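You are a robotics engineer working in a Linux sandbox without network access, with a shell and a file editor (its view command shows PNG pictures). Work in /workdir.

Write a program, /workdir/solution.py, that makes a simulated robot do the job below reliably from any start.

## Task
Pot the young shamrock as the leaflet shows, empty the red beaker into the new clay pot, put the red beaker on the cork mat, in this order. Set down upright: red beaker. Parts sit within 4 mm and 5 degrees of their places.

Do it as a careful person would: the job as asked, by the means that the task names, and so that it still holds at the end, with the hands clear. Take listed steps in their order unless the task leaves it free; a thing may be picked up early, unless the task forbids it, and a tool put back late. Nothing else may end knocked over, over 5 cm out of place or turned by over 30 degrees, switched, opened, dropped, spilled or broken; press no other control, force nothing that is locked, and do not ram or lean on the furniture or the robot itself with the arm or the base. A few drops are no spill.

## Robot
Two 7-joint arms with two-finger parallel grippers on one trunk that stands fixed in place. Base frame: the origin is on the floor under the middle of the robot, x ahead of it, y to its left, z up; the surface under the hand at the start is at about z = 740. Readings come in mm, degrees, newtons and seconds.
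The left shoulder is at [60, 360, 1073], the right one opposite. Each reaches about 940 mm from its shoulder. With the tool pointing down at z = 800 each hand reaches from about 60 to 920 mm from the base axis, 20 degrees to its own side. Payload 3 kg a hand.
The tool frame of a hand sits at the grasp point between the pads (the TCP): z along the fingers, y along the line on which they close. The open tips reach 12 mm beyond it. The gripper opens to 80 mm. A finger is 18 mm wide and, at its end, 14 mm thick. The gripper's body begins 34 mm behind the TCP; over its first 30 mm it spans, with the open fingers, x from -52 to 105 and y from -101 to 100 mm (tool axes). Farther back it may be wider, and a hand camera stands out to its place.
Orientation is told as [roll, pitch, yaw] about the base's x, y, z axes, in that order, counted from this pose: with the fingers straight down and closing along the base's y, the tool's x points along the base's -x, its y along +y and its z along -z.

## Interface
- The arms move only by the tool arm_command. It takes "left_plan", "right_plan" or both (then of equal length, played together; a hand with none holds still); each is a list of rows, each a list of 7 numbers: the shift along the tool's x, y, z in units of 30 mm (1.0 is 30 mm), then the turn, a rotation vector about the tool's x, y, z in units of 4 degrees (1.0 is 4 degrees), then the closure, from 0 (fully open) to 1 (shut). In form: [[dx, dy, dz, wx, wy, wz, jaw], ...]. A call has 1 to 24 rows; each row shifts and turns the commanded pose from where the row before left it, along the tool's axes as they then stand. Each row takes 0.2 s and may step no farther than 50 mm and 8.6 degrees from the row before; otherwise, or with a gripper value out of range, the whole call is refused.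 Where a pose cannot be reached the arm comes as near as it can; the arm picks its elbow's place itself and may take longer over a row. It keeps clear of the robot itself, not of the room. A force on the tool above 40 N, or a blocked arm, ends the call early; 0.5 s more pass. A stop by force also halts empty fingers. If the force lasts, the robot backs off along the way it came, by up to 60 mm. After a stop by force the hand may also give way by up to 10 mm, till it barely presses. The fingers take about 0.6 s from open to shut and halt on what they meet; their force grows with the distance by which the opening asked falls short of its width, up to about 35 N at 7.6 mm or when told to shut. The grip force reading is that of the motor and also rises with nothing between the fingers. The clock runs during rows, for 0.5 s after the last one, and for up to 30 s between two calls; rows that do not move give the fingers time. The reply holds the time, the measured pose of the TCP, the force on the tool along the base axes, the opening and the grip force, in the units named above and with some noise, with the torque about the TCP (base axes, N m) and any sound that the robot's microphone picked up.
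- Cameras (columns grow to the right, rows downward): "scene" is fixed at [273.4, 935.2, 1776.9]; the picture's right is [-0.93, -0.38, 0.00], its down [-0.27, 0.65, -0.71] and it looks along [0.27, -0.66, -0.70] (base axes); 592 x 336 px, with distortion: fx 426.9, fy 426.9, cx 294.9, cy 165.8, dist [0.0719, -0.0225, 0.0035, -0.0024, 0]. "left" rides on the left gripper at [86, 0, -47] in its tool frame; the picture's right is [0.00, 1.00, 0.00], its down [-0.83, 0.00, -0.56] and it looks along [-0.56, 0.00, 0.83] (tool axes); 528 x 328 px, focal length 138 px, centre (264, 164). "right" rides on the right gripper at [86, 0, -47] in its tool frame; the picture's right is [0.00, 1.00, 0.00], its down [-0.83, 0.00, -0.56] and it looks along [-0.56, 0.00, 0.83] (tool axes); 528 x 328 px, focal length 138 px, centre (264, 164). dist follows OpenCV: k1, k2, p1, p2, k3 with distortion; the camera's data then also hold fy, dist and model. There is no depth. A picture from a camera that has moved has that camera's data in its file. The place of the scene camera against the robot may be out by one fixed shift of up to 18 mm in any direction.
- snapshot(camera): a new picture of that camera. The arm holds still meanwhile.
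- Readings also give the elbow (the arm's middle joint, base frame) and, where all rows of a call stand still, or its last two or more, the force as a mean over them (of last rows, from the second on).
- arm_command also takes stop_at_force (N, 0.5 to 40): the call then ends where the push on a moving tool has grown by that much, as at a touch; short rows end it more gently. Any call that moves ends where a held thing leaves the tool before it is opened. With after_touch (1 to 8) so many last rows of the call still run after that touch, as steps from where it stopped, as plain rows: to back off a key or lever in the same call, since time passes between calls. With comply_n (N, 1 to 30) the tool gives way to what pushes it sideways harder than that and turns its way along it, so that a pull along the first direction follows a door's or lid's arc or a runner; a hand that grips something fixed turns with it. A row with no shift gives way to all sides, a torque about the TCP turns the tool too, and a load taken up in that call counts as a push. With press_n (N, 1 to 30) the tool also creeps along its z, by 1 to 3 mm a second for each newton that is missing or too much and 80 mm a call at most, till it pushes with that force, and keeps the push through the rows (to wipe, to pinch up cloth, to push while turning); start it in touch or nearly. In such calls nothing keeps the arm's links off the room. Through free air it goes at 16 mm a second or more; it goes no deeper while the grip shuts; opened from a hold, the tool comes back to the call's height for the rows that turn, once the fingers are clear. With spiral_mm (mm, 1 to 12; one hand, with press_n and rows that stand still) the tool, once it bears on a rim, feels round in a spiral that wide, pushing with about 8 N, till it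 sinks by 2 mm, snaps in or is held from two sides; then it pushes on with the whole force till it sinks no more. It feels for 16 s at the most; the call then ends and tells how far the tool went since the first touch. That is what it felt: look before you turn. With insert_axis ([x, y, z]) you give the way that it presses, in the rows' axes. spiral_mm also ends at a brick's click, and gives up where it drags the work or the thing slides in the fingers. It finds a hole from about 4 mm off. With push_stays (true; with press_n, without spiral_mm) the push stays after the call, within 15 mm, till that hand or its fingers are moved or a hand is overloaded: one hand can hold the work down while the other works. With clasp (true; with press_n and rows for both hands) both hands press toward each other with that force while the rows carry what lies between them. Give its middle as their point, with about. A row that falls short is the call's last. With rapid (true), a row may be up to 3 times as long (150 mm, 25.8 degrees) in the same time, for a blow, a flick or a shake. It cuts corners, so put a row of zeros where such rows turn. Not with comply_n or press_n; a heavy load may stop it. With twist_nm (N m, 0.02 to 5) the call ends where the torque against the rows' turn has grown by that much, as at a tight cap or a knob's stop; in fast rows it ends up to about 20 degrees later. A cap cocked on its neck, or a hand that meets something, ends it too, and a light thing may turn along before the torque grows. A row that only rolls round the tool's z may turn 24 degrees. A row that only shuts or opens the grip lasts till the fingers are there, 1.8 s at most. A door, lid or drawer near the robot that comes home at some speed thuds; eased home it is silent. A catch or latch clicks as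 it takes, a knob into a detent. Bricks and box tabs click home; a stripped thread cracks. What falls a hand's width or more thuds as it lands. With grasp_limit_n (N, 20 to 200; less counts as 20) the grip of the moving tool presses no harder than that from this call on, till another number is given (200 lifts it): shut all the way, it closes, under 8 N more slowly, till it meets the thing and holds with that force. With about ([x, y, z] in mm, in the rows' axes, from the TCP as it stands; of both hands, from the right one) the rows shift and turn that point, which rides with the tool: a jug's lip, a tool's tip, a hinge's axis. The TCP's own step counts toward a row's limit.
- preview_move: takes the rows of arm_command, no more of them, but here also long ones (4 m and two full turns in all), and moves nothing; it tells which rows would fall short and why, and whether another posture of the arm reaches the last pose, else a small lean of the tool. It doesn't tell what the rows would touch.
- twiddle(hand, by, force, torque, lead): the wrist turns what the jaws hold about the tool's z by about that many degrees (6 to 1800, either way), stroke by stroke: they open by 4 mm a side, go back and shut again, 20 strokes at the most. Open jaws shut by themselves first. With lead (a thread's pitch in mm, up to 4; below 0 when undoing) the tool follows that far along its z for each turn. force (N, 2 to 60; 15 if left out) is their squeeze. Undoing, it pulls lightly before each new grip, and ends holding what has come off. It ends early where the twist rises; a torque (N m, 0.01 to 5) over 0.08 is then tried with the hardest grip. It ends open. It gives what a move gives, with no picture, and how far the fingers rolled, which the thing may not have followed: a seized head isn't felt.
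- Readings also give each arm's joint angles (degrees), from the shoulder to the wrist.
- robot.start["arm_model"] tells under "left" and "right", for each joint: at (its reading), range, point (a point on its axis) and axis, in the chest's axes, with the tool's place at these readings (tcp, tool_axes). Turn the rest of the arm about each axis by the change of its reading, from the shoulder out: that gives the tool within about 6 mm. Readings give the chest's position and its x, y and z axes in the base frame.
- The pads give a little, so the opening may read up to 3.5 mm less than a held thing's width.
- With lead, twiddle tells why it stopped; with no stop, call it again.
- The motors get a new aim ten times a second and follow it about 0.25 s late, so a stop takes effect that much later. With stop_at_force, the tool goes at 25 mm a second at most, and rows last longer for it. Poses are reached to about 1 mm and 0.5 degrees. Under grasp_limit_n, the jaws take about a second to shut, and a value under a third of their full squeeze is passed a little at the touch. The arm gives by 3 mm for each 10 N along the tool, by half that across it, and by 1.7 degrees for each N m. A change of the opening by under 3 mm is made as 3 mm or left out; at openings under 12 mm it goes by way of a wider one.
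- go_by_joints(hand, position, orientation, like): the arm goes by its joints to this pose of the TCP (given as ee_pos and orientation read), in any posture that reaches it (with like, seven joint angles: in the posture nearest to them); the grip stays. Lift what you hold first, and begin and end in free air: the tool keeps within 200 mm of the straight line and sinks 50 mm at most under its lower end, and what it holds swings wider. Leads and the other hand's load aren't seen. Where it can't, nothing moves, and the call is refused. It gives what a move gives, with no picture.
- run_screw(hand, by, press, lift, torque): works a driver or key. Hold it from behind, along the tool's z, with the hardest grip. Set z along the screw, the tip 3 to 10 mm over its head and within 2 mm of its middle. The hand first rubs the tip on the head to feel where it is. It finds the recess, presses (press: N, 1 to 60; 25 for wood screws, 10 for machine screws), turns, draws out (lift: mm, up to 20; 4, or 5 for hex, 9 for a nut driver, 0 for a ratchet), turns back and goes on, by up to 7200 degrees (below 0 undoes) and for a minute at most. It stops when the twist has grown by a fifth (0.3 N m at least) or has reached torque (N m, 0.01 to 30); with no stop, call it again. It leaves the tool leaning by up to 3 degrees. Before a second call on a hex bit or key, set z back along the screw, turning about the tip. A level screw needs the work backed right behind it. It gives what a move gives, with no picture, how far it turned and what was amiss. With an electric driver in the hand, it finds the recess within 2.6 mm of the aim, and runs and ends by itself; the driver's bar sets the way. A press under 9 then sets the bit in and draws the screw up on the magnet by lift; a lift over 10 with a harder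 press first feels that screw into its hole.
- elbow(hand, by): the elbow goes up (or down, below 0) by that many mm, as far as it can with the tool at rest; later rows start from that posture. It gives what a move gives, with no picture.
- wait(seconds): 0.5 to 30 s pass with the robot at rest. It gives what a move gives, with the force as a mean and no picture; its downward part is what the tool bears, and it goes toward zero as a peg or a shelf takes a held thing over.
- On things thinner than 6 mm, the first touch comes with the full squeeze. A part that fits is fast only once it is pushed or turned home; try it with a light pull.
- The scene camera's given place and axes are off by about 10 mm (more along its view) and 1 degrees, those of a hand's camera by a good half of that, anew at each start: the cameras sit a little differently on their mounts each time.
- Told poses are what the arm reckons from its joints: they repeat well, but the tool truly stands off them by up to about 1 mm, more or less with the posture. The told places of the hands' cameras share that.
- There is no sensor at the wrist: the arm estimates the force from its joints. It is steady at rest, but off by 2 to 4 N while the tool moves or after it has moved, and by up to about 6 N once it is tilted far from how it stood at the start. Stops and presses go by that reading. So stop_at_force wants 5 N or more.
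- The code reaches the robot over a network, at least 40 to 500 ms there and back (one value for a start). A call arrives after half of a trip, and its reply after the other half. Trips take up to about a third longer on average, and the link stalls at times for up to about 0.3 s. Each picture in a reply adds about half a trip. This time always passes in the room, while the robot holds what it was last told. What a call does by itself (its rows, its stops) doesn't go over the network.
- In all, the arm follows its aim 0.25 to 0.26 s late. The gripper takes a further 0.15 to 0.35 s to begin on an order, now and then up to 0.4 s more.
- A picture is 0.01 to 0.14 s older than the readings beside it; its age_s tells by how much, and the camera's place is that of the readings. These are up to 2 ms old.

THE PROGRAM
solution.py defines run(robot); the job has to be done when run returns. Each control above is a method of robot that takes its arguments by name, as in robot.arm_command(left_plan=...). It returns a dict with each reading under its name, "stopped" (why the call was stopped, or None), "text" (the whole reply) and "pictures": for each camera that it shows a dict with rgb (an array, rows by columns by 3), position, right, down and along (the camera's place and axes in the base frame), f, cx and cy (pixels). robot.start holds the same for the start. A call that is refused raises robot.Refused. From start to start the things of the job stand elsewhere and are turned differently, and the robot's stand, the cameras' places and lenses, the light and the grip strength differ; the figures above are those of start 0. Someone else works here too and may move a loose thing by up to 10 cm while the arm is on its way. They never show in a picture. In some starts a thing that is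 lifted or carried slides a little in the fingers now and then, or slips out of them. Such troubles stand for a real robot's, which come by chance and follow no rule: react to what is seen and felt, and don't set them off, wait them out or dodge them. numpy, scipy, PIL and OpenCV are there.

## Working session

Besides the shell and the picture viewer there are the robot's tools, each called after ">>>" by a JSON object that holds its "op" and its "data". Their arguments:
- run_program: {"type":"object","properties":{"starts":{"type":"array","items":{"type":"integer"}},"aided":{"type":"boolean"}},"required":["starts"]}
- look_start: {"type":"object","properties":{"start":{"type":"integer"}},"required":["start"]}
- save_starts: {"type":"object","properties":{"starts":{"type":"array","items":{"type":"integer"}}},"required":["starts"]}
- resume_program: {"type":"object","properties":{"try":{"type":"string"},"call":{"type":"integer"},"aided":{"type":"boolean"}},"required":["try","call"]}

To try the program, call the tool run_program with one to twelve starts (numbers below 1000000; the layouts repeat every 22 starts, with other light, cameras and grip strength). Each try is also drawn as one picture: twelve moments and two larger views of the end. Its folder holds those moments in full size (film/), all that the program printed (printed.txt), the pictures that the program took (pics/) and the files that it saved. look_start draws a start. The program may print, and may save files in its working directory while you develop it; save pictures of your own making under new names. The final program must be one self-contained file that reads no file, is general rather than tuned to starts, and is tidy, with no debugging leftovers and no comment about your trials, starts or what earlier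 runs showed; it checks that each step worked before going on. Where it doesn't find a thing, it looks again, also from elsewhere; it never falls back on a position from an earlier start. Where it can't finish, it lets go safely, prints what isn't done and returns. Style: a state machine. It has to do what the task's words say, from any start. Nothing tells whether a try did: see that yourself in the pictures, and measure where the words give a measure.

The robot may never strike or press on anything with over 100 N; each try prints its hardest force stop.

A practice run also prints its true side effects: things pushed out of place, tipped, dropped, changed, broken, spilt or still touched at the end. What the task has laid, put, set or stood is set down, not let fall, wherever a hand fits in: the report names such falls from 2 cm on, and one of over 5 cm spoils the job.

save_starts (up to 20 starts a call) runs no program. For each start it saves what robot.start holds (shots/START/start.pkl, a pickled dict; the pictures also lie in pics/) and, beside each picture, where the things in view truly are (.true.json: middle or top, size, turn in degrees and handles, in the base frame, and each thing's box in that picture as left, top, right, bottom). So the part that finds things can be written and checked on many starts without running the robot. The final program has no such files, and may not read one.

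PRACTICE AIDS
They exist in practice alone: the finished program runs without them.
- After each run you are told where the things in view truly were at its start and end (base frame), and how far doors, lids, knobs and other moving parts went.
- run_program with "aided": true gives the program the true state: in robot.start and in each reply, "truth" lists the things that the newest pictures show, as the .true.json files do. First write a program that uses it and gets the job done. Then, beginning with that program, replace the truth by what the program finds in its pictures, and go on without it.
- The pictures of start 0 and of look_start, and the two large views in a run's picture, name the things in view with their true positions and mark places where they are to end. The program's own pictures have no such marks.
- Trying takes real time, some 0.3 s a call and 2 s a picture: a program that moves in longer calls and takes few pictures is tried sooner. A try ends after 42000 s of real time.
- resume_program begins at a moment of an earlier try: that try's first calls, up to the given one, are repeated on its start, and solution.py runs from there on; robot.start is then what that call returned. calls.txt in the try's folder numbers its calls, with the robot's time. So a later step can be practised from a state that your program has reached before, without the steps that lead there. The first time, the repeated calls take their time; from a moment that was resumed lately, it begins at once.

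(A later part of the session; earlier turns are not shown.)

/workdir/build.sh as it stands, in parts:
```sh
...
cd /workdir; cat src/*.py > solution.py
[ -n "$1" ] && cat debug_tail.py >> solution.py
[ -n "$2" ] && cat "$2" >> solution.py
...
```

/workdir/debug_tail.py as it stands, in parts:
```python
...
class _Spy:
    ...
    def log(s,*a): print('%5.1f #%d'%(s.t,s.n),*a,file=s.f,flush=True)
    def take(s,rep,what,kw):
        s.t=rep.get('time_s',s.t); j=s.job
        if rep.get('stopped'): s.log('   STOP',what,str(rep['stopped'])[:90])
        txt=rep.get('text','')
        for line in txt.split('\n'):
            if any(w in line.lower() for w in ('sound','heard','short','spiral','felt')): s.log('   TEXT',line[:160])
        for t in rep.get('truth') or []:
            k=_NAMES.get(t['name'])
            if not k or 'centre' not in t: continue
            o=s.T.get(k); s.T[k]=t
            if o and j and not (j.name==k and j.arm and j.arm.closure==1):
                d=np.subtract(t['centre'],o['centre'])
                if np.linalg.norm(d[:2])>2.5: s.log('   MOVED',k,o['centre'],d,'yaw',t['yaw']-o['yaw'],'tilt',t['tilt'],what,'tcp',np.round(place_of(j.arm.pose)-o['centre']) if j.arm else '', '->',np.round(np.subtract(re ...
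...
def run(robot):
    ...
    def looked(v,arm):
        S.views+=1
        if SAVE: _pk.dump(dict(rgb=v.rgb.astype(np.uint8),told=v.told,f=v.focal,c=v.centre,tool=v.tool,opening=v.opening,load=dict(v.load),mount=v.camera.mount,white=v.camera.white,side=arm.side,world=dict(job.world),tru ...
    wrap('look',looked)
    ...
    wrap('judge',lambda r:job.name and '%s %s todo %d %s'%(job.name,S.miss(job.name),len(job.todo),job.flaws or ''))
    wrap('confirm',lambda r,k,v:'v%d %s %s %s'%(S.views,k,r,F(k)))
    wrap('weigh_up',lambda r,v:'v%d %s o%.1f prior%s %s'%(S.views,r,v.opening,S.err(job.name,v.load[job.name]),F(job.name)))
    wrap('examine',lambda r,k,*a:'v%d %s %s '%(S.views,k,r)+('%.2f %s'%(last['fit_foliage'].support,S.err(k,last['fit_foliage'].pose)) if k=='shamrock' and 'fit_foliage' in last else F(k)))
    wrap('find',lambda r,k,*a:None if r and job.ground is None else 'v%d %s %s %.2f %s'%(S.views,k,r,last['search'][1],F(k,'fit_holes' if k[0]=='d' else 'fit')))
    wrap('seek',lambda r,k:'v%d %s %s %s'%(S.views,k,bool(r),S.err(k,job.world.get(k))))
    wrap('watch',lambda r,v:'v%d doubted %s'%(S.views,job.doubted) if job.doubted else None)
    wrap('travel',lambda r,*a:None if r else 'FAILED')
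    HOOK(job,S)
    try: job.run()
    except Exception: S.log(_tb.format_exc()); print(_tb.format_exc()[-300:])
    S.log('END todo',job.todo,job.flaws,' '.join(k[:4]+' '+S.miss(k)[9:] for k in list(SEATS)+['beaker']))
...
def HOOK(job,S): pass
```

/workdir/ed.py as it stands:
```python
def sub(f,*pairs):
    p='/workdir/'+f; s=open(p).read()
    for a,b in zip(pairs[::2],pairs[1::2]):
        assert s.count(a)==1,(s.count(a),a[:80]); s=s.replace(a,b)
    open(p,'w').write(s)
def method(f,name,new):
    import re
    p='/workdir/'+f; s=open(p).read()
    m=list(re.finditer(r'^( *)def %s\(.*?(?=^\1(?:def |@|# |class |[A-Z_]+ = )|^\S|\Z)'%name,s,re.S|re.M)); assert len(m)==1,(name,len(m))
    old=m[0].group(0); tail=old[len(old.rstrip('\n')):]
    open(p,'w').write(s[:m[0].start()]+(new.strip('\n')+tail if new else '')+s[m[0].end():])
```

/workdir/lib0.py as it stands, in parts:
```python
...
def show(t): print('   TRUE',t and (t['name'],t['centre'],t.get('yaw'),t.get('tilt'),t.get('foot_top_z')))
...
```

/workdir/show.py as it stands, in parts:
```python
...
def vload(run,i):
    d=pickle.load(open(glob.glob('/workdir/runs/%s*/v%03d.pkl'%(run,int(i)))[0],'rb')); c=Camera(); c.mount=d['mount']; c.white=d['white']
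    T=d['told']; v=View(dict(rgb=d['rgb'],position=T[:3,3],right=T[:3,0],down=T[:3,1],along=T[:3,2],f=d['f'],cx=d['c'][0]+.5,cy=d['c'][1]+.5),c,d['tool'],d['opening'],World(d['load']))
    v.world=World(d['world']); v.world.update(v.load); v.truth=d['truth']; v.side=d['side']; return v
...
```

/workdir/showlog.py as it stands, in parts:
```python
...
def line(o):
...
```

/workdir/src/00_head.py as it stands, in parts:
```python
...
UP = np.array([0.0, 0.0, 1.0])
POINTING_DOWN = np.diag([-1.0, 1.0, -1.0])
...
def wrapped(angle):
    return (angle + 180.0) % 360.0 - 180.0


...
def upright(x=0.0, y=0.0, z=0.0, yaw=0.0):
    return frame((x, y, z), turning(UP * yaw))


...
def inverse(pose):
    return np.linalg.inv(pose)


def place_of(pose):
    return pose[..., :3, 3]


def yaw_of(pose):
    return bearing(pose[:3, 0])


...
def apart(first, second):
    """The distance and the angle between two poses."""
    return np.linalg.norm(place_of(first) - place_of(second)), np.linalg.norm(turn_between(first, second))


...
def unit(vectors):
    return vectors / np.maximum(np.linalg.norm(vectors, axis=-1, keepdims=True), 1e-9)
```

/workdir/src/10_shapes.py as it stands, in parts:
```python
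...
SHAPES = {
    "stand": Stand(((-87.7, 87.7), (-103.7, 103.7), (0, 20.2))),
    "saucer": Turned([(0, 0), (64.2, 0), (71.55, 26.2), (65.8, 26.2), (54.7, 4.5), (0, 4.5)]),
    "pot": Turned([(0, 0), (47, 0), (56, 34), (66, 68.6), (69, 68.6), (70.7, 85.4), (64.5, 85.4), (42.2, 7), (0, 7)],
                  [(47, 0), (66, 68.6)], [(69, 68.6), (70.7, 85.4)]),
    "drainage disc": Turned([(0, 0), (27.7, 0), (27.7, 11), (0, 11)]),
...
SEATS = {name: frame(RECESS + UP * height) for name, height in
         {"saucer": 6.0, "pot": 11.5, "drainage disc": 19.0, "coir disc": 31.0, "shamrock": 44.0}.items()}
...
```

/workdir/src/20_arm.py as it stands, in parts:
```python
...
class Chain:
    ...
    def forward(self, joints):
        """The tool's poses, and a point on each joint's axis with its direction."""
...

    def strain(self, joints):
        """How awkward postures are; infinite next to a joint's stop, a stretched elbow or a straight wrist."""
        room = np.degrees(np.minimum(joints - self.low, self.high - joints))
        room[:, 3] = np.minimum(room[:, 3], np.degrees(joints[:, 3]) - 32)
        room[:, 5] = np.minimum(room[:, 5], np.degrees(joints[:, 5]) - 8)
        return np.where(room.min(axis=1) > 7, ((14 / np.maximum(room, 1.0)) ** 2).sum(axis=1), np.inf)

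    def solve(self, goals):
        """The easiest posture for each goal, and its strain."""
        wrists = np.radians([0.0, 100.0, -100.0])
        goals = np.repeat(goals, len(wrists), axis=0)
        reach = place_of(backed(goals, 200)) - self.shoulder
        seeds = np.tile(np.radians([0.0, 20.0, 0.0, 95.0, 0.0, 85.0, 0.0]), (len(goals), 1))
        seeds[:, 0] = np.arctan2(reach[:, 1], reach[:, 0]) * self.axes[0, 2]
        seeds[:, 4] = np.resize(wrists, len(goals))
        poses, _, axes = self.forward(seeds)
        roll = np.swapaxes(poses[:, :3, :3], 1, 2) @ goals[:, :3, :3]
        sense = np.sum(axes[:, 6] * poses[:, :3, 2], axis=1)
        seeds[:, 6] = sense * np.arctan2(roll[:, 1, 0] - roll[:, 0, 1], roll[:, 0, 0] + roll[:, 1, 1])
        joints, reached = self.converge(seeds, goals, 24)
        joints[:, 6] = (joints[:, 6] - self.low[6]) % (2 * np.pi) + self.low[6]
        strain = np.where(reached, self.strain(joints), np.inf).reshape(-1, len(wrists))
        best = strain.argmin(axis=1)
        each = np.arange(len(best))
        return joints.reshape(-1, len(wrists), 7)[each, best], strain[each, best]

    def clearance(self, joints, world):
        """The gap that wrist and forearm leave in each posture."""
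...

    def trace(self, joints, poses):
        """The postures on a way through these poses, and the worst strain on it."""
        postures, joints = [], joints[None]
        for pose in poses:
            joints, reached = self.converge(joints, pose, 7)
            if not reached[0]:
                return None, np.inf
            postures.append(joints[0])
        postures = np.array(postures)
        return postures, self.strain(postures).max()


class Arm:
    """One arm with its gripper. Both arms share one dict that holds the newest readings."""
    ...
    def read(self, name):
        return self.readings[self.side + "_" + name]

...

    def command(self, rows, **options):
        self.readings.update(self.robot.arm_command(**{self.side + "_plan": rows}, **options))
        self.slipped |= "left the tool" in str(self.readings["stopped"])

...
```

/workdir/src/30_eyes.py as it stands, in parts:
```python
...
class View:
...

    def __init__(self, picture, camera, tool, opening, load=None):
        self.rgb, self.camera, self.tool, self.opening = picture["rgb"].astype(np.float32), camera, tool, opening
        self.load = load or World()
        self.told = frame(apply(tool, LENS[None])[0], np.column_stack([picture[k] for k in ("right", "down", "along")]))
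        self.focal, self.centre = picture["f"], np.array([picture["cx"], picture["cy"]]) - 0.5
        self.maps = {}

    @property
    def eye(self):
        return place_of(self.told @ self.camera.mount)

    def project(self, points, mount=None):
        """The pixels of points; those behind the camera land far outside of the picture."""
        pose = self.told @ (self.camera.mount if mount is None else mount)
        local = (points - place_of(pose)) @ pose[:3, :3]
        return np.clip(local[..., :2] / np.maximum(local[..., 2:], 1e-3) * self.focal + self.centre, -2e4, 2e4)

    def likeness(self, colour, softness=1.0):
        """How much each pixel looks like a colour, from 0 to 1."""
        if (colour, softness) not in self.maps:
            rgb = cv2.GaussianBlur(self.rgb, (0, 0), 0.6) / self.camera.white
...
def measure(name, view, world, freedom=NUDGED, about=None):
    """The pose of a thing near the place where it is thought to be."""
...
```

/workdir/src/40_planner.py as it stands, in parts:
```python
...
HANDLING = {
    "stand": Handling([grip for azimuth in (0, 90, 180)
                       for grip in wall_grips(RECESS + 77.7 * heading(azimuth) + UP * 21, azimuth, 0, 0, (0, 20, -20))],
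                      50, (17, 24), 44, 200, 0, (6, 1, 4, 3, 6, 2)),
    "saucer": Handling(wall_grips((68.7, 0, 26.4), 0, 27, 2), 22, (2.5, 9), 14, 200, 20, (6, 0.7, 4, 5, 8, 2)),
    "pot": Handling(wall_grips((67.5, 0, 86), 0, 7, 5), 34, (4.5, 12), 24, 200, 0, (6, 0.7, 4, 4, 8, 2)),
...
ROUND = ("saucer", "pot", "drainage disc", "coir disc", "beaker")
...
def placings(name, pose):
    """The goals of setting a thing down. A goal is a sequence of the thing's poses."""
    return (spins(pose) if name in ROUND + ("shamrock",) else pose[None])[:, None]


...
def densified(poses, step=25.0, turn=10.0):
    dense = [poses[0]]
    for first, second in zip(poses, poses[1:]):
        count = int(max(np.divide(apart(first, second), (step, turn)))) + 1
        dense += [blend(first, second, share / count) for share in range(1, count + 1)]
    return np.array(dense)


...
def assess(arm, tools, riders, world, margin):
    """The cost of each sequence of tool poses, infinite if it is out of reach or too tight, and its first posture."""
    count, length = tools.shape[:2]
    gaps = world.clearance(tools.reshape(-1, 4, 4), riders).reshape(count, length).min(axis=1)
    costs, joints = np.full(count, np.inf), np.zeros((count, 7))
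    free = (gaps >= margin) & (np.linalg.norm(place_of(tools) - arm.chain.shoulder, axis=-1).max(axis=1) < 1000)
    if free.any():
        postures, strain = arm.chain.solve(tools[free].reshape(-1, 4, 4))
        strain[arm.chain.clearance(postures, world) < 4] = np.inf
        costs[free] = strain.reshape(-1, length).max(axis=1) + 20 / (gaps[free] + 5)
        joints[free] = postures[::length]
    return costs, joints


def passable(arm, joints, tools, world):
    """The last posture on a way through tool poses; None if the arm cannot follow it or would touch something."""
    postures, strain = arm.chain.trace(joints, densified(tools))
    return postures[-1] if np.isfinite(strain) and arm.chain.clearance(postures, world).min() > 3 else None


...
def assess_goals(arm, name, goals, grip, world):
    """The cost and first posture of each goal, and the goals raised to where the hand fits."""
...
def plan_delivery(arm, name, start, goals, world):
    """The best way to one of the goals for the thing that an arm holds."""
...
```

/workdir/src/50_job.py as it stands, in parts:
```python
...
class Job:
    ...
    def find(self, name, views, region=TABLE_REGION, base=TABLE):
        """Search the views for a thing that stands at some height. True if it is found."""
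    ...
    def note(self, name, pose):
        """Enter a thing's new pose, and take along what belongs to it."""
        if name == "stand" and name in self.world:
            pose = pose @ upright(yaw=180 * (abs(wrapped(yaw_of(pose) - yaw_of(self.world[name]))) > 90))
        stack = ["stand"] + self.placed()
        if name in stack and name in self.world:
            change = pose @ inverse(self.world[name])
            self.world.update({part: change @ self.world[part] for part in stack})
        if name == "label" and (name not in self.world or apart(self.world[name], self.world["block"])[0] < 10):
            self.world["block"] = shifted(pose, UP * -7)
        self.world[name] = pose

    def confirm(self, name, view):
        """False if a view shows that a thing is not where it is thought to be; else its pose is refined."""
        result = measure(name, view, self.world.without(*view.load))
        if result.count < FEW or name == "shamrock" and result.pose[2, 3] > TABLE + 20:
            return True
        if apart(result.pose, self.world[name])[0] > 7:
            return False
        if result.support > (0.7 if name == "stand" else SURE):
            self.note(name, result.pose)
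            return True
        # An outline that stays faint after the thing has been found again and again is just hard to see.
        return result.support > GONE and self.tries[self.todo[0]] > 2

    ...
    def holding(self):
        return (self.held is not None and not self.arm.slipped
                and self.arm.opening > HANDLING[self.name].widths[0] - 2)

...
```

```bash
cd /workdir && cat > lg.sh <<'EOF'
#!/bin/bash
# lg.sh runprefix [extra exclude] [width]: condensed logs
for d in /workdir/runs/$1*; do echo "### $(basename $d)"; grep -v -E "confirm .* True|weigh_up v[0-9]+ True|examine .* True|STOP arm_command stopped in row .*changed by as much|set_down -> check|grasp open .* carry|survey|judge None${2:+|$2}" $d/log.txt | sed 's/^ *[0-9.]* //; s/TRUEMISS //; s/ (.s cpu)//; s/  */ /g; s/ tilt0//g' | cut -c1-${3:-150}; done
EOF
./lg.sh 044 'choose ==.*cost[0-9] +\(|END' 130
```

```text
### 044_start0
#45 judge saucer (1.4,0.5) z746 todo 7 
#73 judge pot (2.4,0.8) z752 todo 6 
#73 choose == drainage disc: drainage disc left grip6 cost13 
#100 judge drainage disc (-0.9,-4.6) z759 todo 5 ['drainage disc: 4 mm off its place'] 
#100 choose == coir disc: coir disc left grip6 cost13 
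#119 MOVED coir disc [814.0, -67.0, 806.0] [ -6. 7. -29.] yaw 1.0 tilt 0 arm_command tcp [-3. 2. 13.] -> [-4. 3. 13.]
#126 judge coir disc (-5.0,-8.2) z771 todo 4 ['drainage disc: 4 mm off its place', 'coir disc: 9 mm off its place'] 
#148 judge shamrock (-0.9,-4.6) z784 todo 4 ['drainage disc: 4 mm off its place', 'coir disc: 9 mm off its place'] 
#168 judge shamrock (-1.6,-2.8) z784 todo 3 ['drainage disc: 4 mm off its place', 'coir disc: 9 mm off its place'] 
#189 judge label (-1.1,-0.2) z747 todo 2 ['drainage disc: 4 mm off its place', 'coir disc: 9 mm off its place'] 
#215 seek v67 stand True e(0.6,0.7,0.1 y0) 
#230 seek v71 mat True e(1.4,0.6,-0.5 y0) 
#242 judge beaker (-0.1,-1.0) z746 todo 0 ['drainage disc: 4 mm off its place', 'coir disc: 9 mm off its place'] 
### 044_start1
#51 judge saucer (1.9,1.4) z746 todo 7 
#75 judge pot (2.0,0.4) z752 todo 6 
#75 choose == drainage disc: drainage disc right grip6 cost11 
#85 TEXT right hand out of reach, approached as far as the arm can: row 4 (row 4: the arm is stretched; short by 5.0 mm and 0.0 de
#85 approach -> recover 
#88 seek v26 drainage disc True e(0.2,-0.2,-0.5) 
#88 judge drainage disc (-318.1,-280.7) z740 todo 6 
#88 choose == drainage disc: drainage disc right grip6 cost11 
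#96 TEXT right hand out of reach, approached as far as the arm can: row 4 (row 4: the arm is stretched; short by 5.0 mm and 0.0 de
#96 approach -> recover 
#99 seek v29 drainage disc True e(0.3,-0.5,-0.5) 
#99 judge drainage disc (-318.1,-280.7) z740 todo 6 
#99 choose == drainage disc: drainage disc right grip6 cost11 
#109 TEXT right hand out of reach, approached as far as the arm can: row 1 (row 1: the arm is stretched; short by 3.0 mm and 0.0 d
#124 judge drainage disc (1.5,-3.7) z759 todo 5 
#124 choose == coir disc: coir disc left grip9 cost14 
#149 judge coir disc (1.4,-2.7) z771 todo 4 
#171 judge shamrock (0.3,-1.9) z784 todo 3 
#192 judge label (0.6,0.9) z747 todo 2 
#210 confirm v61 beaker False s0.40/131 e(-0.9,0.3,-0.1) 
#210 approach -> recover 
#216 seek v62 beaker True e(-0.1,0.1,-0.1) 
#216 judge beaker (170.5,-84.6) z740 todo 2 
#240 seek v73 stand True e(0.8,3.8,0.1 y0) 
#255 seek v77 mat True e(0.1,0.4,-0.5 y0) 
#267 judge beaker (0.9,-0.5) z746 todo 0 
### 044_start2
#43 MOVED saucer [783.0, 50.0, 772.0] [ 4. -1. -12.] yaw 1.0 tilt 0 arm_command tcp [-64. -25. 13.] -> [-65. -24. 12.]
#47 judge saucer (2.1,0.9) z746 todo 7 
#51 confirm v19 pot False s0.52/242 e(1.6,-0.4,-0.3) 
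#51 approach -> recover 
#54 seek v20 pot True e(0.9,-0.8,-0.3) 
#54 judge pot (112.0,329.9) z740 todo 7 
#58 confirm v22 pot False s0.51/242 e(2.1,-0.1,-0.3) 
#58 approach -> recover 
#61 seek v23 pot True e(0.8,-0.5,-0.3) 
#61 judge pot (112.0,329.9) z740 todo 7 
#82 judge pot (3.2,1.7) z752 todo 6 
#90 TEXT left hand out of reach, approached as far as the arm can: row 1 (row 1: joint 7 at its end (1 is at the shoulder); short 
#90 approach -> recover 
#91 TEXT left hand out of reach, approached as far as the arm can: row 4 (row 4: joint 7 at its end (1 is at the shoulder); short 
#96 seek v33 drainage disc True e(-0.6,-0.1,-0.5) 
#96 judge drainage disc (-164.2,443.4) z740 todo 6 
#107 carry -> divert 
#107 carry -> divert 
### 044_start5
#41 MOVED saucer [840.0, -78.0, 772.0] [ 2. -2. -10.] yaw 0.0 tilt 2 arm_command tcp [-49. 47. 11.] -> [-49. 47. 12.]
#48 judge saucer (1.0,1.7) z746 todo 7 
#48 choose == pot: pot left grip1 cost3 ASIDE [600. 180. 740.]
#69 judge pot (-195.7,-293.1) z740 todo 7 
#90 judge pot (-0.2,2.4) z752 todo 6 
#90 choose == drainage disc: drainage disc left grip3 cost6 ASIDE [560. 180. 740.] (13s cpu)
#103 carry -> divert 
#103 carry -> divert 
### 044_start6
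#26 choose == saucer: stand right grip3 cost4 ASIDE [ 777. -129. 740.]
#46 judge stand (0.0,0.0) z740 todo 8 
#75 judge saucer (-1.1,1.1) z746 todo 7 
#99 judge pot (-1.2,0.1) z752 todo 6 
#119 STOP arm_command stopped in row 16 (right hand): the held thing left the tool; the commanded pose is now th
#119 set_down -> recover goal z787 (0.8,-0.0) z759 
#129 seek v38 drainage disc True e(-0.3,-1.1,-0.6) 
#129 judge drainage disc (0.8,-0.0) z759 todo 5 
#129 choose == coir disc: coir disc left grip9 cost14 
#154 judge coir disc (-0.1,1.0) z771 todo 4 
#181 judge shamrock (-0.2,0.0) z784 todo 3 
#181 choose == label: label left grip0 cost10 
#204 judge label (0.4,0.4) z747 todo 2 
#222 confirm v65 beaker False s0.40/153 e(0.2,1.0,-0.1) 
#222 approach -> recover 
#228 seek v66 beaker True e(-0.1,-0.1,-0.1) 
#228 judge beaker (166.9,-51.1) z740 todo 2 
#244 confirm v74 beaker False s0.42/160 e(0.3,1.3,-0.1) 
#244 approach -> recover 
#250 seek v75 beaker True e(-0.3,-0.3,-0.1) 
#250 judge beaker (166.9,-51.1) z740 todo 2 
#274 seek v86 stand True e(0.6,0.6,0.1 y-0) 
#289 seek v90 mat True e(0.6,-0.2,-0.5 y-0) 
#303 judge beaker (2.0,-1.0) z746 todo 0 
### 044_start7
#38 carry -> divert 
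#50 judge saucer (-402.9,-3.8) z740 todo 8 
#68 MOVED saucer [805.0, 18.0, 772.0] [ 4. 1. -12.] yaw 0.0 tilt 1 arm_command tcp [-63. -24. 11.] -> [-64. -24. 11.]
#75 judge saucer (-0.1,2.1) z746 todo 7 
#94 judge pot (-2.2,1.3) z752 todo 6 
#94 choose == drainage disc: drainage disc left grip2 cost10 
#120 judge drainage disc (-2.1,2.3) z759 todo 5 
#120 choose == coir disc: coir disc left grip4 cost10 
#146 judge coir disc (-1.1,2.2) z771 todo 4 
#171 judge shamrock (-0.0,3.1) z784 todo 3 
#191 MOVED stand [791.0, 17.0, 750.0] [-3. -1. 0.] yaw 0.0 tilt 0 arm_command tcp [-87. -8. 42.] -> [-90. -10. 35.]
#191 MOVED saucer [809.0, 19.0, 759.0] [-3. -1. 0.] yaw 0.0 tilt 0 arm_command tcp [-105. -10. 33.] -> [-108. -12. 26.]
#191 MOVED pot [808.0, 21.0, 795.0] [-3. 0. 0.] yaw 0.0 tilt 0 arm_command tcp [-104. -12. -3.] -> [-107. -14. -10.]
#191 MOVED coir disc [809.0, 20.0, 777.0] [-3. -1. 0.] yaw 0.0 tilt 0 arm_command tcp [-105. -11. 15.] -> [-108. -14. 8.]
#196 judge label (0.9,-0.1) z747 todo 2 
#222 seek v64 stand True e(-1.0,1.4,0.1 y1) 
#237 seek v68 mat True e(1.1,-0.0,-0.5 y0) 
#249 judge beaker (0.0,0.0) z746 todo 0 
```

```bash
cd /workdir && grep -A12 "choose == drainage" runs/044_start2/log.txt | tail -14 | cut -c1-170; grep -A9 "choose == drainage" runs/044_start5/log.txt | cut -c1-150; grep -B1 -A7 "choose == saucer" runs/044_start7/log.txt | sed -n 2,9p | cut -c1-150; grep TEXT runs/044_start[12]/log.txt | cut -c20-
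```

```text
166.6 #90    TEXT left hand out of reach, approached as far as the arm can: row 1 (row 1: joint 7 at its end (1 is at the shoulder); short by 4.0 mm and 1.0 degrees)
166.6 #90 approach -> recover 
168.1 #91    TEXT left hand out of reach, approached as far as the arm can: row 4 (row 4: joint 7 at its end (1 is at the shoulder); short by 8.0 mm and 0.0 degrees)
178.3 #96 seek v33 drainage disc True e(-0.6,-0.1,-0.5) 
178.3 #96 judge drainage disc TRUEMISS (-164.2,443.4) z740 tilt0 todo 6  
178.3 #96 choose == drainage disc: drainage disc left grip2 cost9  (2s cpu)
185.9 #98 confirm v34 drainage disc True s0.87/3600 e(-1.4,-1.5,-0.5) 
193.6 #101 confirm v35 drainage disc True s0.84/3600 e(1.7,-0.1,-0.5) 
195.6 #103 confirm v36 drainage disc True s0.79/3600 e(2.9,-0.6,-0.5) 
200.6 #107 weigh_up v37 True o53.6 priore(3.7,-0.4,-0.8) s0.09/89 e(8.4,-0.4,1.4) 
200.6 #107 grasp open 53.6 -> carry intool [ 3.4 -0.2 -1. ] 
200.6 #107 carry -> divert 
200.6 #107 carry -> divert 
215.6 #113 END todo ['drainage disc', 'coir disc', 'shamrock', 'label', 'soil', 'beaker'] [] sauc (2.1,0.9) z746 tilt0 pot (3.2,1.7) z752 tilt0 drai (-164.2,443.4) z740 t
168.8 #90 choose == drainage disc: drainage disc left grip3 cost6 ASIDE [560. 180. 740.] (13s cpu)
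189.9 #94 confirm v30 drainage disc True s0.86/3600 e(0.2,-0.5,-0.5) 
199.3 #97 confirm v31 drainage disc True s0.87/3600 e(0.1,0.8,-0.5) 
201.4 #99 confirm v32 drainage disc True s0.86/3600 e(0.0,1.0,-0.5) 
206.8 #103 weigh_up v33 True o53.6 priore(0.9,0.8,-0.2) s0.95/119 e(1.9,1.0,0.3) 
206.8 #103 grasp open 53.6 -> carry intool [-1.5  1.  -0.6] 
206.8 #103 carry -> divert 
206.8 #103 carry -> divert 
224.2 #109 END todo ['drainage disc', 'coir disc', 'shamrock', 'label', 'soil', 'beaker'] [] sauc (1.0,1.7) z746 tilt0 pot (-0.2,2.4) z752 tilt0 drai 
 57.8 #26 choose == saucer: saucer left grip1 cost9  (1s cpu)
 67.4 #30 confirm v12 saucer True s0.91/225 e(-0.1,-1.3,0.1) 
 69.6 #32 confirm v13 saucer True s0.91/222 e(-0.4,-0.7,0.1) 
 71.8 #34 confirm v14 saucer True s0.80/215 e(-0.6,-1.0,0.1) 
 76.7 #38 weigh_up v15 True o4.9 priore(1.6,-0.8,0.4 t1/3) s0.80/194 e(-0.3,0.7,0.2 t4/3) 
 76.7 #38 grasp open 4.9 -> carry intool [2.6 1.9 2.1] 
 76.7 #38 carry -> divert 
 79.2 #40 weigh_up v16 True o4.9 priore(-0.5,-0.0,0.1) s0.87/194 e(-0.6,-0.3,-0.2) 
.txt:168.8 #85    TEXT right hand out of reach, approached as far as the arm can: row 4 (row 4: the arm is stretched; short by 5.0 mm and 0.0 degrees)
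.txt:193.1 #96    TEXT right hand out of reach, approached as far as the arm can: row 4 (row 4: the arm is stretched; short by 5.0 mm and 0.0 degrees)
.txt:218.9 #109    TEXT right hand out of reach, approached as far as the arm can: row 1 (row 1: the arm is stretched; short by 3.0 mm and 0.0 degrees)
.txt:166.6 #90    TEXT left hand out of reach, approached as far as the arm can: row 1 (row 1: joint 7 at its end (1 is at the shoulder); short by 4.0 mm and 1.0 degrees)
.txt:168.1 #91    TEXT left hand out of reach, approached as far as the arm can: row 4 (row 4: joint 7 at its end (1 is at the shoulder); short by 8.0 mm and 0.0 degrees)
```

```bash
cd /workdir && cat > /tmp/k1.py <<'EOF'
exec(open('/workdir/show.py').read().split("if __name__")[0])
import lib0
class R0: pass
RD=dict(lib0.MODEL); RD.setdefault('chest position',[0,0,1072.9]); RD.setdefault('chest axes',np.eye(3).tolist())
ARMS={s:Arm(None,s,RD) for s in ('left','right')}
def setarm(a,tool,q=None):
    if q is None: q=a.chain.solve(tool[None])[0][0]
    RD[a.side+'_ee_pos']=place_of(tool); RD[a.side+'_orientation']=Rotation.from_matrix(tool[:3,:3]@POINTING_DOWN).as_euler('xyz',degrees=True); RD[a.side+'_joint angles']=np.degrees(q)
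if __name__=='__main__':
    print(np.degrees(ARMS['left'].chain.low),np.degrees(ARMS['left'].chain.high))
    for run,ii in (('044_start1',(24,25,28,31,32,33)),('044_start2',(31,32,34,35,36,37)),('044_start5',(32,33)),('044_start7',(15,))):
        for i in ii:
            v=vload(run,i); a=ARMS[v.side]; q,s=a.chain.solve(v.tool[None]); P,pts,_=a.chain.forward(q)
            print(run,i,v.side,place_of(v.tool).round(),np.degrees(q[0]).round(),s.round(1),'wrist dist',np.linalg.norm(pts[0,5]-pts[0,1]).round())
EOF
python3 /tmp/k1.py
```

```text
[-164.  -99. -164.    6. -164.  -33. -209.] [164.  99. 164. 174. 164. 179. 119.]
044_start1 24 right [580. 274. 799.] [ 58.  63. -10.  68.  23.  29. -23.] [0.8] wrist dist 674.0
044_start1 25 right [581. 293. 778.] [ 59.  78. -11.  40. -10.  51.  63.] [3.7] wrist dist 715.0
044_start1 28 right [580. 294. 778.] [ 59.  78. -12.  41. -10.  50.  63.] [3.1] wrist dist 714.0
044_start1 31 right [580. 293. 778.] [ 59.  77. -12.  42.  -9.  50.  63.] [2.6] wrist dist 713.0
044_start1 32 right [589. 291. 758.] [ 54.  86.  -2.  27. -20.  55.  64.] [inf] wrist dist 719.0
044_start1 33 right [589. 291. 782.] [ 54.  78.  -2.  38. -21.  52.  65.] [inf] wrist dist 716.0
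044_start2 31 left [570. 469. 803.] [ -5.  24.  -6. 132.   7.  24.  73.] [1.] wrist dist 438.0
044_start2 32 left [567. 470. 782.] [ -22.   27.    8.  132.  -10.   21. -185.] [1.7] wrist dist 438.0
044_start2 34 left [574. 471. 802.] [ -18.   26.    6.  127.   -2.   34. -162.] [0.5] wrist dist 466.0
044_start2 35 left [563. 466. 780.] [-13.  26.   2. 137.   6.  10. -17.] [inf] wrist dist 414.0
044_start2 36 left [570. 467. 758.] [-13.  30.   1. 135.   4.   8. -16.] [inf] wrist dist 426.0
044_start2 37 left [570. 467. 782.] [-13.  27.   1. 136.   4.  11. -16.] [inf] wrist dist 421.0
044_start5 32 left [588. 386. 757.] [  -3.   31.    0.  133.    1.    9. -184.] [inf] wrist dist 434.0
044_start5 33 left [589. 387. 782.] [  -3.   27.    0.  134.    0.   11. -183.] [inf] wrist dist 428.0
044_start7 15 left [759. 473. 788.] [-12.  55.  -3.  76.  33.  61. -35.] [0.3] wrist dist 654.0
```

```bash
cd /workdir && python3 - <<'EOF'
from ed import *
J='src/50_job.py'; E='src/30_eyes.py'; A='src/20_arm.py'; P='src/40_planner.py'
sub(J,'''            pose = pose @ upright(yaw=180 * (abs(wrapped(yaw_of(pose) - yaw_of(self.world[name]))) > 90))
''','''            pose = pose @ upright(yaw=180 * (abs(wrapped(yaw_of(pose) - yaw_of(self.world[name]))) > 90))
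        if name in ROUND and name in self.world:
            pose = upright(*place_of(pose), yaw_of(self.world[name]))
''','''        if apart(result.pose, self.world[name])[0] > 7:''','''        if np.linalg.norm(place_of(result.pose - self.world[name])) > 7:''')
sub(A,'''    def strain(self, joints):''','''    def strain(self, joints, caution):''','room.min(axis=1) > 7,','room.min(axis=1) > 7 * caution,',
'def solve(self, goals):','def solve(self, goals, caution=1.0):','np.where(reached, self.strain(joints), np.inf)','np.where(reached, self.strain(joints, caution), np.inf)',
'def trace(self, joints, poses):','def trace(self, joints, poses, caution):','self.strain(postures).max()','self.strain(postures, caution).max()',
'''    def command(self, rows''','''    @property
    def caution(self):
        """The share of its margins that a plan keeps: with a thing already in hand, a tighter way will do."""
        return 0.3 if self.closure == 1 else 1.0

    def command(self, rows''')
sub(P,'free = (gaps >= margin) &','free = (gaps >= margin * arm.caution) &','arm.chain.solve(tools[free].reshape(-1, 4, 4))','arm.chain.solve(tools[free].reshape(-1, 4, 4), arm.caution)',
'strain[arm.chain.clearance(postures, world) < 4] = np.inf','strain[arm.chain.clearance(postures, world) < 6 * arm.caution] = np.inf',
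'''    postures, strain = arm.chain.trace(joints, densified(tools))
    return postures[-1] if np.isfinite(strain) and arm.chain.clearance(postures, world).min() > 3 else None''','''    postures, strain = arm.chain.trace(joints, densified(tools), arm.caution)
    free = np.isfinite(strain) and arm.chain.clearance(postures, world).min() > 5 * arm.caution - 1
    return postures[-1] if free else None''')
sub('debug_tail.py',"s.log('   TEXT',line[:160])","s.log('   TEXT',line[:5],line[line.find('can:')+4:][:110] if 'can:' in line else line[:160],np.round(rep.get(j.arm.side+'_joint angles',0)) if j and j.arm else '')",
"opening=v.opening,load=dict(v.load),","opening=v.opening,joints=arm.joints,load=dict(v.load),")
EOF
cat > /tmp/k2.py <<'EOF'
exec(open('/tmp/k1.py').read().split("if __name__=='__main__':\n    print")[0])
v=vload('044_start7',15); a=ARMS[v.side]; setarm(a,v.tool); n='saucer'; W=v.world
r=measure(n,v,v.load,HANDLING[n].play,v.tool); start=r.pose; grip=inverse(start)@a.pose
for cl in (0,1):
    a.closure=cl
    c,j,g=assess_goals(a,n,placings(n,W['stand']@SEATS[n]),grip,W); print(c.round(0),g[:,0,2,3].round(0),bool(plan_delivery(a,n,start,placings(n,W['stand']@SEATS[n]),W)))
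a.closure=0
c,j,g=assess_goals(a,n,placings(n,W['stand']@SEATS[n]),HANDLING[n].grips[1].tool,W); print(c.round(0),g[:,0,2,3].round(0))
EOF
python3 /tmp/k2.py
```

```text
[inf inf inf inf inf inf inf inf inf inf inf inf inf inf inf inf inf inf
  4.  4.  3. inf inf inf] [766. 766. 766. 760. 766. 766. 766. 766. 766. 760. 766. 760. 766. 766.
 766. 760. 760. 760. 760. 760. 760. 766. 766. 766.] False
[inf inf inf inf inf inf inf inf inf inf inf 10. inf inf inf 14. inf 41.
  4.  4.  3. inf inf inf] [766. 766. 766. 760. 766. 766. 766. 766. 766. 760. 766. 760. 766. 766.
 766. 760. 760. 760. 760. 760. 760. 766. 766. 766.] True
[inf inf inf inf inf inf inf inf inf inf inf  5. inf inf inf inf inf inf
  5.  4.  3. inf inf inf] [766. 766. 766. 758. 766. 766. 764. 766. 766. 766. 766. 758. 766. 766.
 766. 758. 758. 758. 758. 758. 758. 766. 766. 766.]
```

```bash
cd /workdir && for s in 2 7 0; do awk '/judge saucer/{f=1} /choose == drain/{f=0} f' runs/044_start$s/log.txt | tail -12 | grep -v "choose\|STOP" | sed 's/^ *[0-9.]* //' | cut -c1-120; grep -B2 "judge saucer" runs/044_start$s/log.txt | tail -3 | head -2 | sed 's/^ *[0-9.]* //' | cut -c1-120; echo; done
```

```text
#65 confirm v25 pot True s0.55/243 e(1.1,-0.6,-0.3) 
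#67 confirm v26 pot True s0.49/247 e(2.0,-0.0,-0.3) 
#71 weigh_up v27 True o8.4 priore(1.9,-0.4,3.8 t1/3) s0.93/224 e(0.2,-1.3,1.9 t3/3) 
#71 grasp open 8.4 -> carry intool [ 1.7 -1.9  4.8] 
#73 weigh_up v28 True o8.1 priore(-0.1,-2.0,1.1 t0/1) s0.72/223 e(-0.5,-1.9,1.1 t0/1) 
#73 confirm v28 saucer True s0.96/103 e(-0.1,-1.0,-0.9) 
#75 weigh_up v29 True o8.1 priore(0.1,-1.9,1.9 t0/1) s0.76/223 e(0.0,-2.0,1.8 t0/1) 
#75 confirm v29 saucer True s0.94/120 e(0.1,-1.2,-0.9) 
#80 set_down -> check goal z752 TRUEMISS (3.2,1.7) z752 tilt0 
#82 confirm v30 stand True s0.96/160 e(0.7,-1.8,0.1 y-1) 
#82 examine v30 pot True s0.60/210 e(0.4,-1.1,-0.8) 
#82 judge pot TRUEMISS (3.2,1.7) z752 tilt0 todo 6  
#47 confirm v17 stand True s0.92/239 e(0.5,-1.6,0.1 y-1) 
#47 examine v17 saucer True s0.59/213 e(1.8,-1.4,-0.9) 

#77 confirm v24 pot True s0.97/237 e(-0.1,0.5,-0.3) 
#79 confirm v25 pot True s0.92/237 e(-0.7,0.3,-0.3) 
#81 confirm v26 pot True s0.84/242 e(-0.9,0.0,-0.3) 
#85 weigh_up v27 True o5.7 priore(-2.3,0.5,0.9) s0.95/221 e(-0.8,0.7,0.8 t1/0) 
#85 grasp open 5.7 -> carry intool [-2.1  0.7  0.6] 
#87 weigh_up v28 True o5.7 priore(-0.3,0.8,-0.2 t0/1) s0.93/220 e(-0.5,0.9,-0.1 t0/1) 
#87 confirm v28 saucer True s1.00/118 e(-0.4,0.7,-0.9) 
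#92 set_down -> check goal z752 TRUEMISS (-2.2,1.3) z752 tilt0 
#94 confirm v29 stand True s0.97/158 e(-0.3,0.7,0.1 y0) 
#94 examine v29 pot True s0.96/219 e(-0.9,0.8,-0.8) 
#94 judge pot TRUEMISS (-2.2,1.3) z752 tilt0 todo 6  
#75 confirm v23 stand True s1.00/231 e(-0.5,0.2,0.1 y0) 
#75 examine v23 saucer True s1.00/222 e(-0.3,-0.0,-0.9) 

#57 grasp open 6.6 -> carry intool [-2.4  0.9  0.6] 
#59 weigh_up v22 True o6.6 priore(0.3,0.8,1.0 t0/1) s0.76/221 e(-0.1,0.8,0.7 t0/1) 
#59 confirm v22 saucer True s1.00/120 e(-0.4,0.4,0.1) 
#61 weigh_up v23 True o6.6 priore(0.4,0.8,1.0 t0/1) s0.82/220 e(-0.0,0.9,1.3 t0/1) 
#61 confirm v23 saucer True s1.00/118 e(0.0,0.5,0.1) 
#63 weigh_up v24 True o5.7 priore(-0.7,1.7,8.3 t0/2) s0.75/223 e(-1.3,0.9,0.8 t2/2) 
#63 confirm v24 saucer True s1.00/120 e(-0.2,0.1,0.1) 
#68 set_down -> check goal z752 TRUEMISS (2.4,0.8) z752 tilt0 
#73 confirm v25 stand True s0.97/154 e(1.3,0.9,0.1 y0) 
#73 examine v25 pot True s0.81/239 e(2.2,0.7,-0.8) 
#73 judge pot TRUEMISS (2.4,0.8) z752 tilt0 todo 6  
#45 confirm v17 stand True s1.00/236 e(-0.2,0.3,0.1 y0) 
#45 examine v17 saucer True s1.00/220 e(0.1,-0.1,0.1) 
```

```bash
cd /workdir && python3 - <<'EOF'
from ed import *
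sub('debug_tail.py',"    HOOK(job,S)\n","""    rel=job.release
    def release():
        k=job.name
        if not job.holding() or not job.delivery: return rel()
        cen=lambda:np.array(S.T[k]['centre'],float)
        g=place_of(job.delivery.goal[0])+UP*{'shamrock':23}.get(k,SHAPES[k].height/2); a=cen(); t=S.T[k]['tilt']; o=job.arm.opening; P=job.arm.pose; rel(); b=cen()
        y=unit(P[:3,1]*(1,1,0)); ax=np.column_stack([np.cross(UP,y),y,UP])
        S.log('REL',k[:4],'g%d'%[np.allclose(x.tool,job.transfer.grip) for x in HANDLING[k].grips].index(True),'o%.1f t%d'%(o,t),*np.round((a-g)@ax,1),'>',*np.round((b-g)@ax,1))
    job.release=release
    HOOK(job,S)
""")
EOF
sed -i 's/|judge None/|judge None|REL /' lg.sh; python3 show.py k=2 cols=2 044_start2 26:pot 19:pot 30:pot,stan 17:sauc,stan
```

```text
(no output)
```

View /workdir/tmp/a.png

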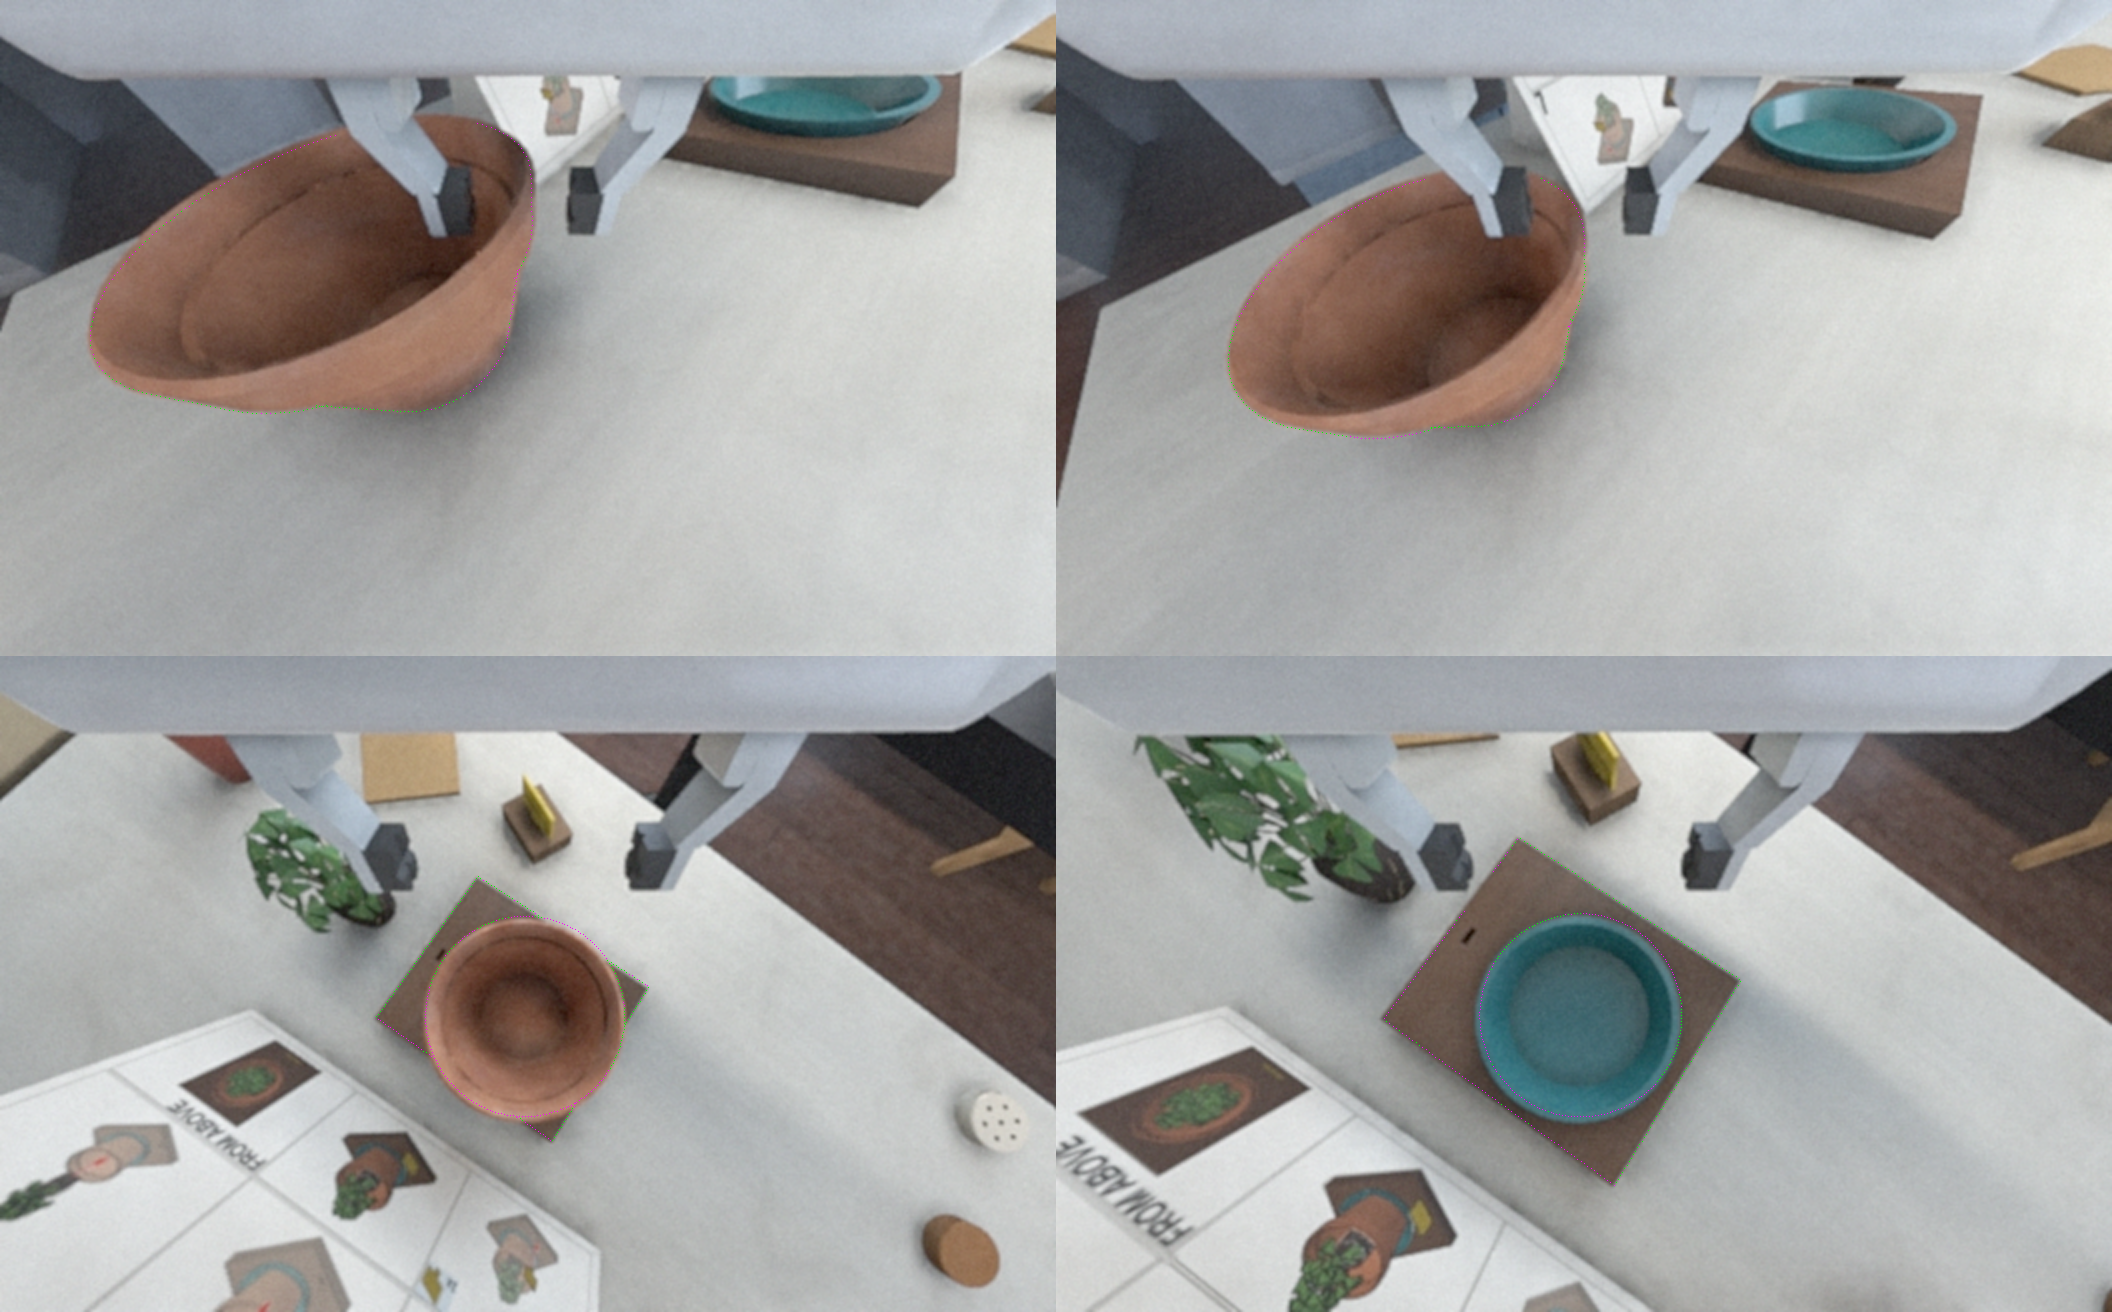

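```bash
cd /workdir && sed -n 80,140p bundle.py; cat ev.py | head -30
```

```text
                    for (k,sg),c in cols.items():
                        if k[0]=='shape' or k[2]=='j': e+=c*val.get(k,0)
                        R.append(n0+np.arange(len(X))); C.append(np.full(len(X),col(k,sg))); D.append(c/zoom)
                    E.append(e/zoom); meta.append((v,n,X,n0,len(X))); n0+=len(X)
                v.maps={}
        A=sp.csr_matrix((np.concatenate(D),(np.concatenate(R),np.concatenate(C))),shape=(n0,len(prior))); e=np.concatenate(E); x0=np.array([val.get(k,0) for k in idx]); pw=1/np.array(prior)**2; dx=np.zeros(len(x0))
        for sc in (1,.5,.4,.3):
            w=1/(1+((e+A@dx)/sc)**2); AW=A.T.multiply(w).tocsr()
            dx=-spl.spsolve((AW@A+sp.diags(pw)).tocsc(),AW@e+pw*x0)
        for k,i in idx.items(): val[k]=x0[i]+dx[i]
        for V,cams in runs:
            for s,c in cams.items():
                m=np.array([val.get((V[0].run,s,'m',a),0) for a in range(6)]); c.mount=c.survey@frame(m[:3],turning(m[3:])); c.off=np.array([val.get((V[0].run,s,'off',a),0) for a in range(3)]); c.m=m
        res=e+A@dx
    if verbose:
        for n in names:
            r=np.concatenate([res[a:a+b] for v,m,X,a,b in meta if m==n]); print(n,len(r),'mad %.2f out %.2f'%(np.median(abs(r)),np.mean(abs(r)>.9)),{k[2]:round(float(x),2) for k,x in val.items() if k[:2]==('shape',n)})
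        for V,cams in runs[:0]: print(V[0].run,*[(s,np.round(c.m,2).tolist(),np.round(c.off,1).tolist()) for s,c in cams.items()])
    return val,meta,res
RUNS=['036_start4','037_start2','038_start3','038_start4','038_start7','041_start3','041_start4']
if __name__=='__main__':
    t=time.time(); runs=[loadrun(r) for r in RUNS]; val,meta,res=bundle(runs); print(time.time()-t)
    pickle.dump(({(V[0].run,s):(c.mount,c.off) for V,cams in runs for s,c in cams.items()},val),open('/workdir/tmp/bundle.pkl','wb'))
exec(open('/workdir/show.py').read().split("if __name__")[0])
import os,time
def runviews(run):
    n=len(glob.glob('/workdir/runs/%s/v*.pkl'%run)); return [vload(run,i) if i>10 else None for i in range(n+1)]
def tpose(k,t):
    return upright(*t['centre'][:2],round(t['foot_top_z'][0]) if k not in('pot',) or t['foot_top_z'][0]<745 else 751.5,t['yaw'])
def survey_views(run):
    V=[]; last=vload(run,11); ds=[pickle.load(open('/workdir/runs/%s/v%03d.pkl'%(run,i),'rb')) for i in range(1,11)]
    cams={'left':Camera(),'right':Camera()}
    for d in ds:
        T=d['told']; v=View(dict(rgb=d['rgb'],position=T[:3,3],right=T[:3,0],down=T[:3,1],along=T[:3,2],f=d['f'],cx=d['c'][0]+.5,cy=d['c'][1]+.5),cams[d['side']],d['tool'],d['opening']); v.side=d['side']; V.append(v)
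    for c in cams.values(): c.white=learn_white([v for v in V if v.camera is c])
    return V,cams,last.truth
```

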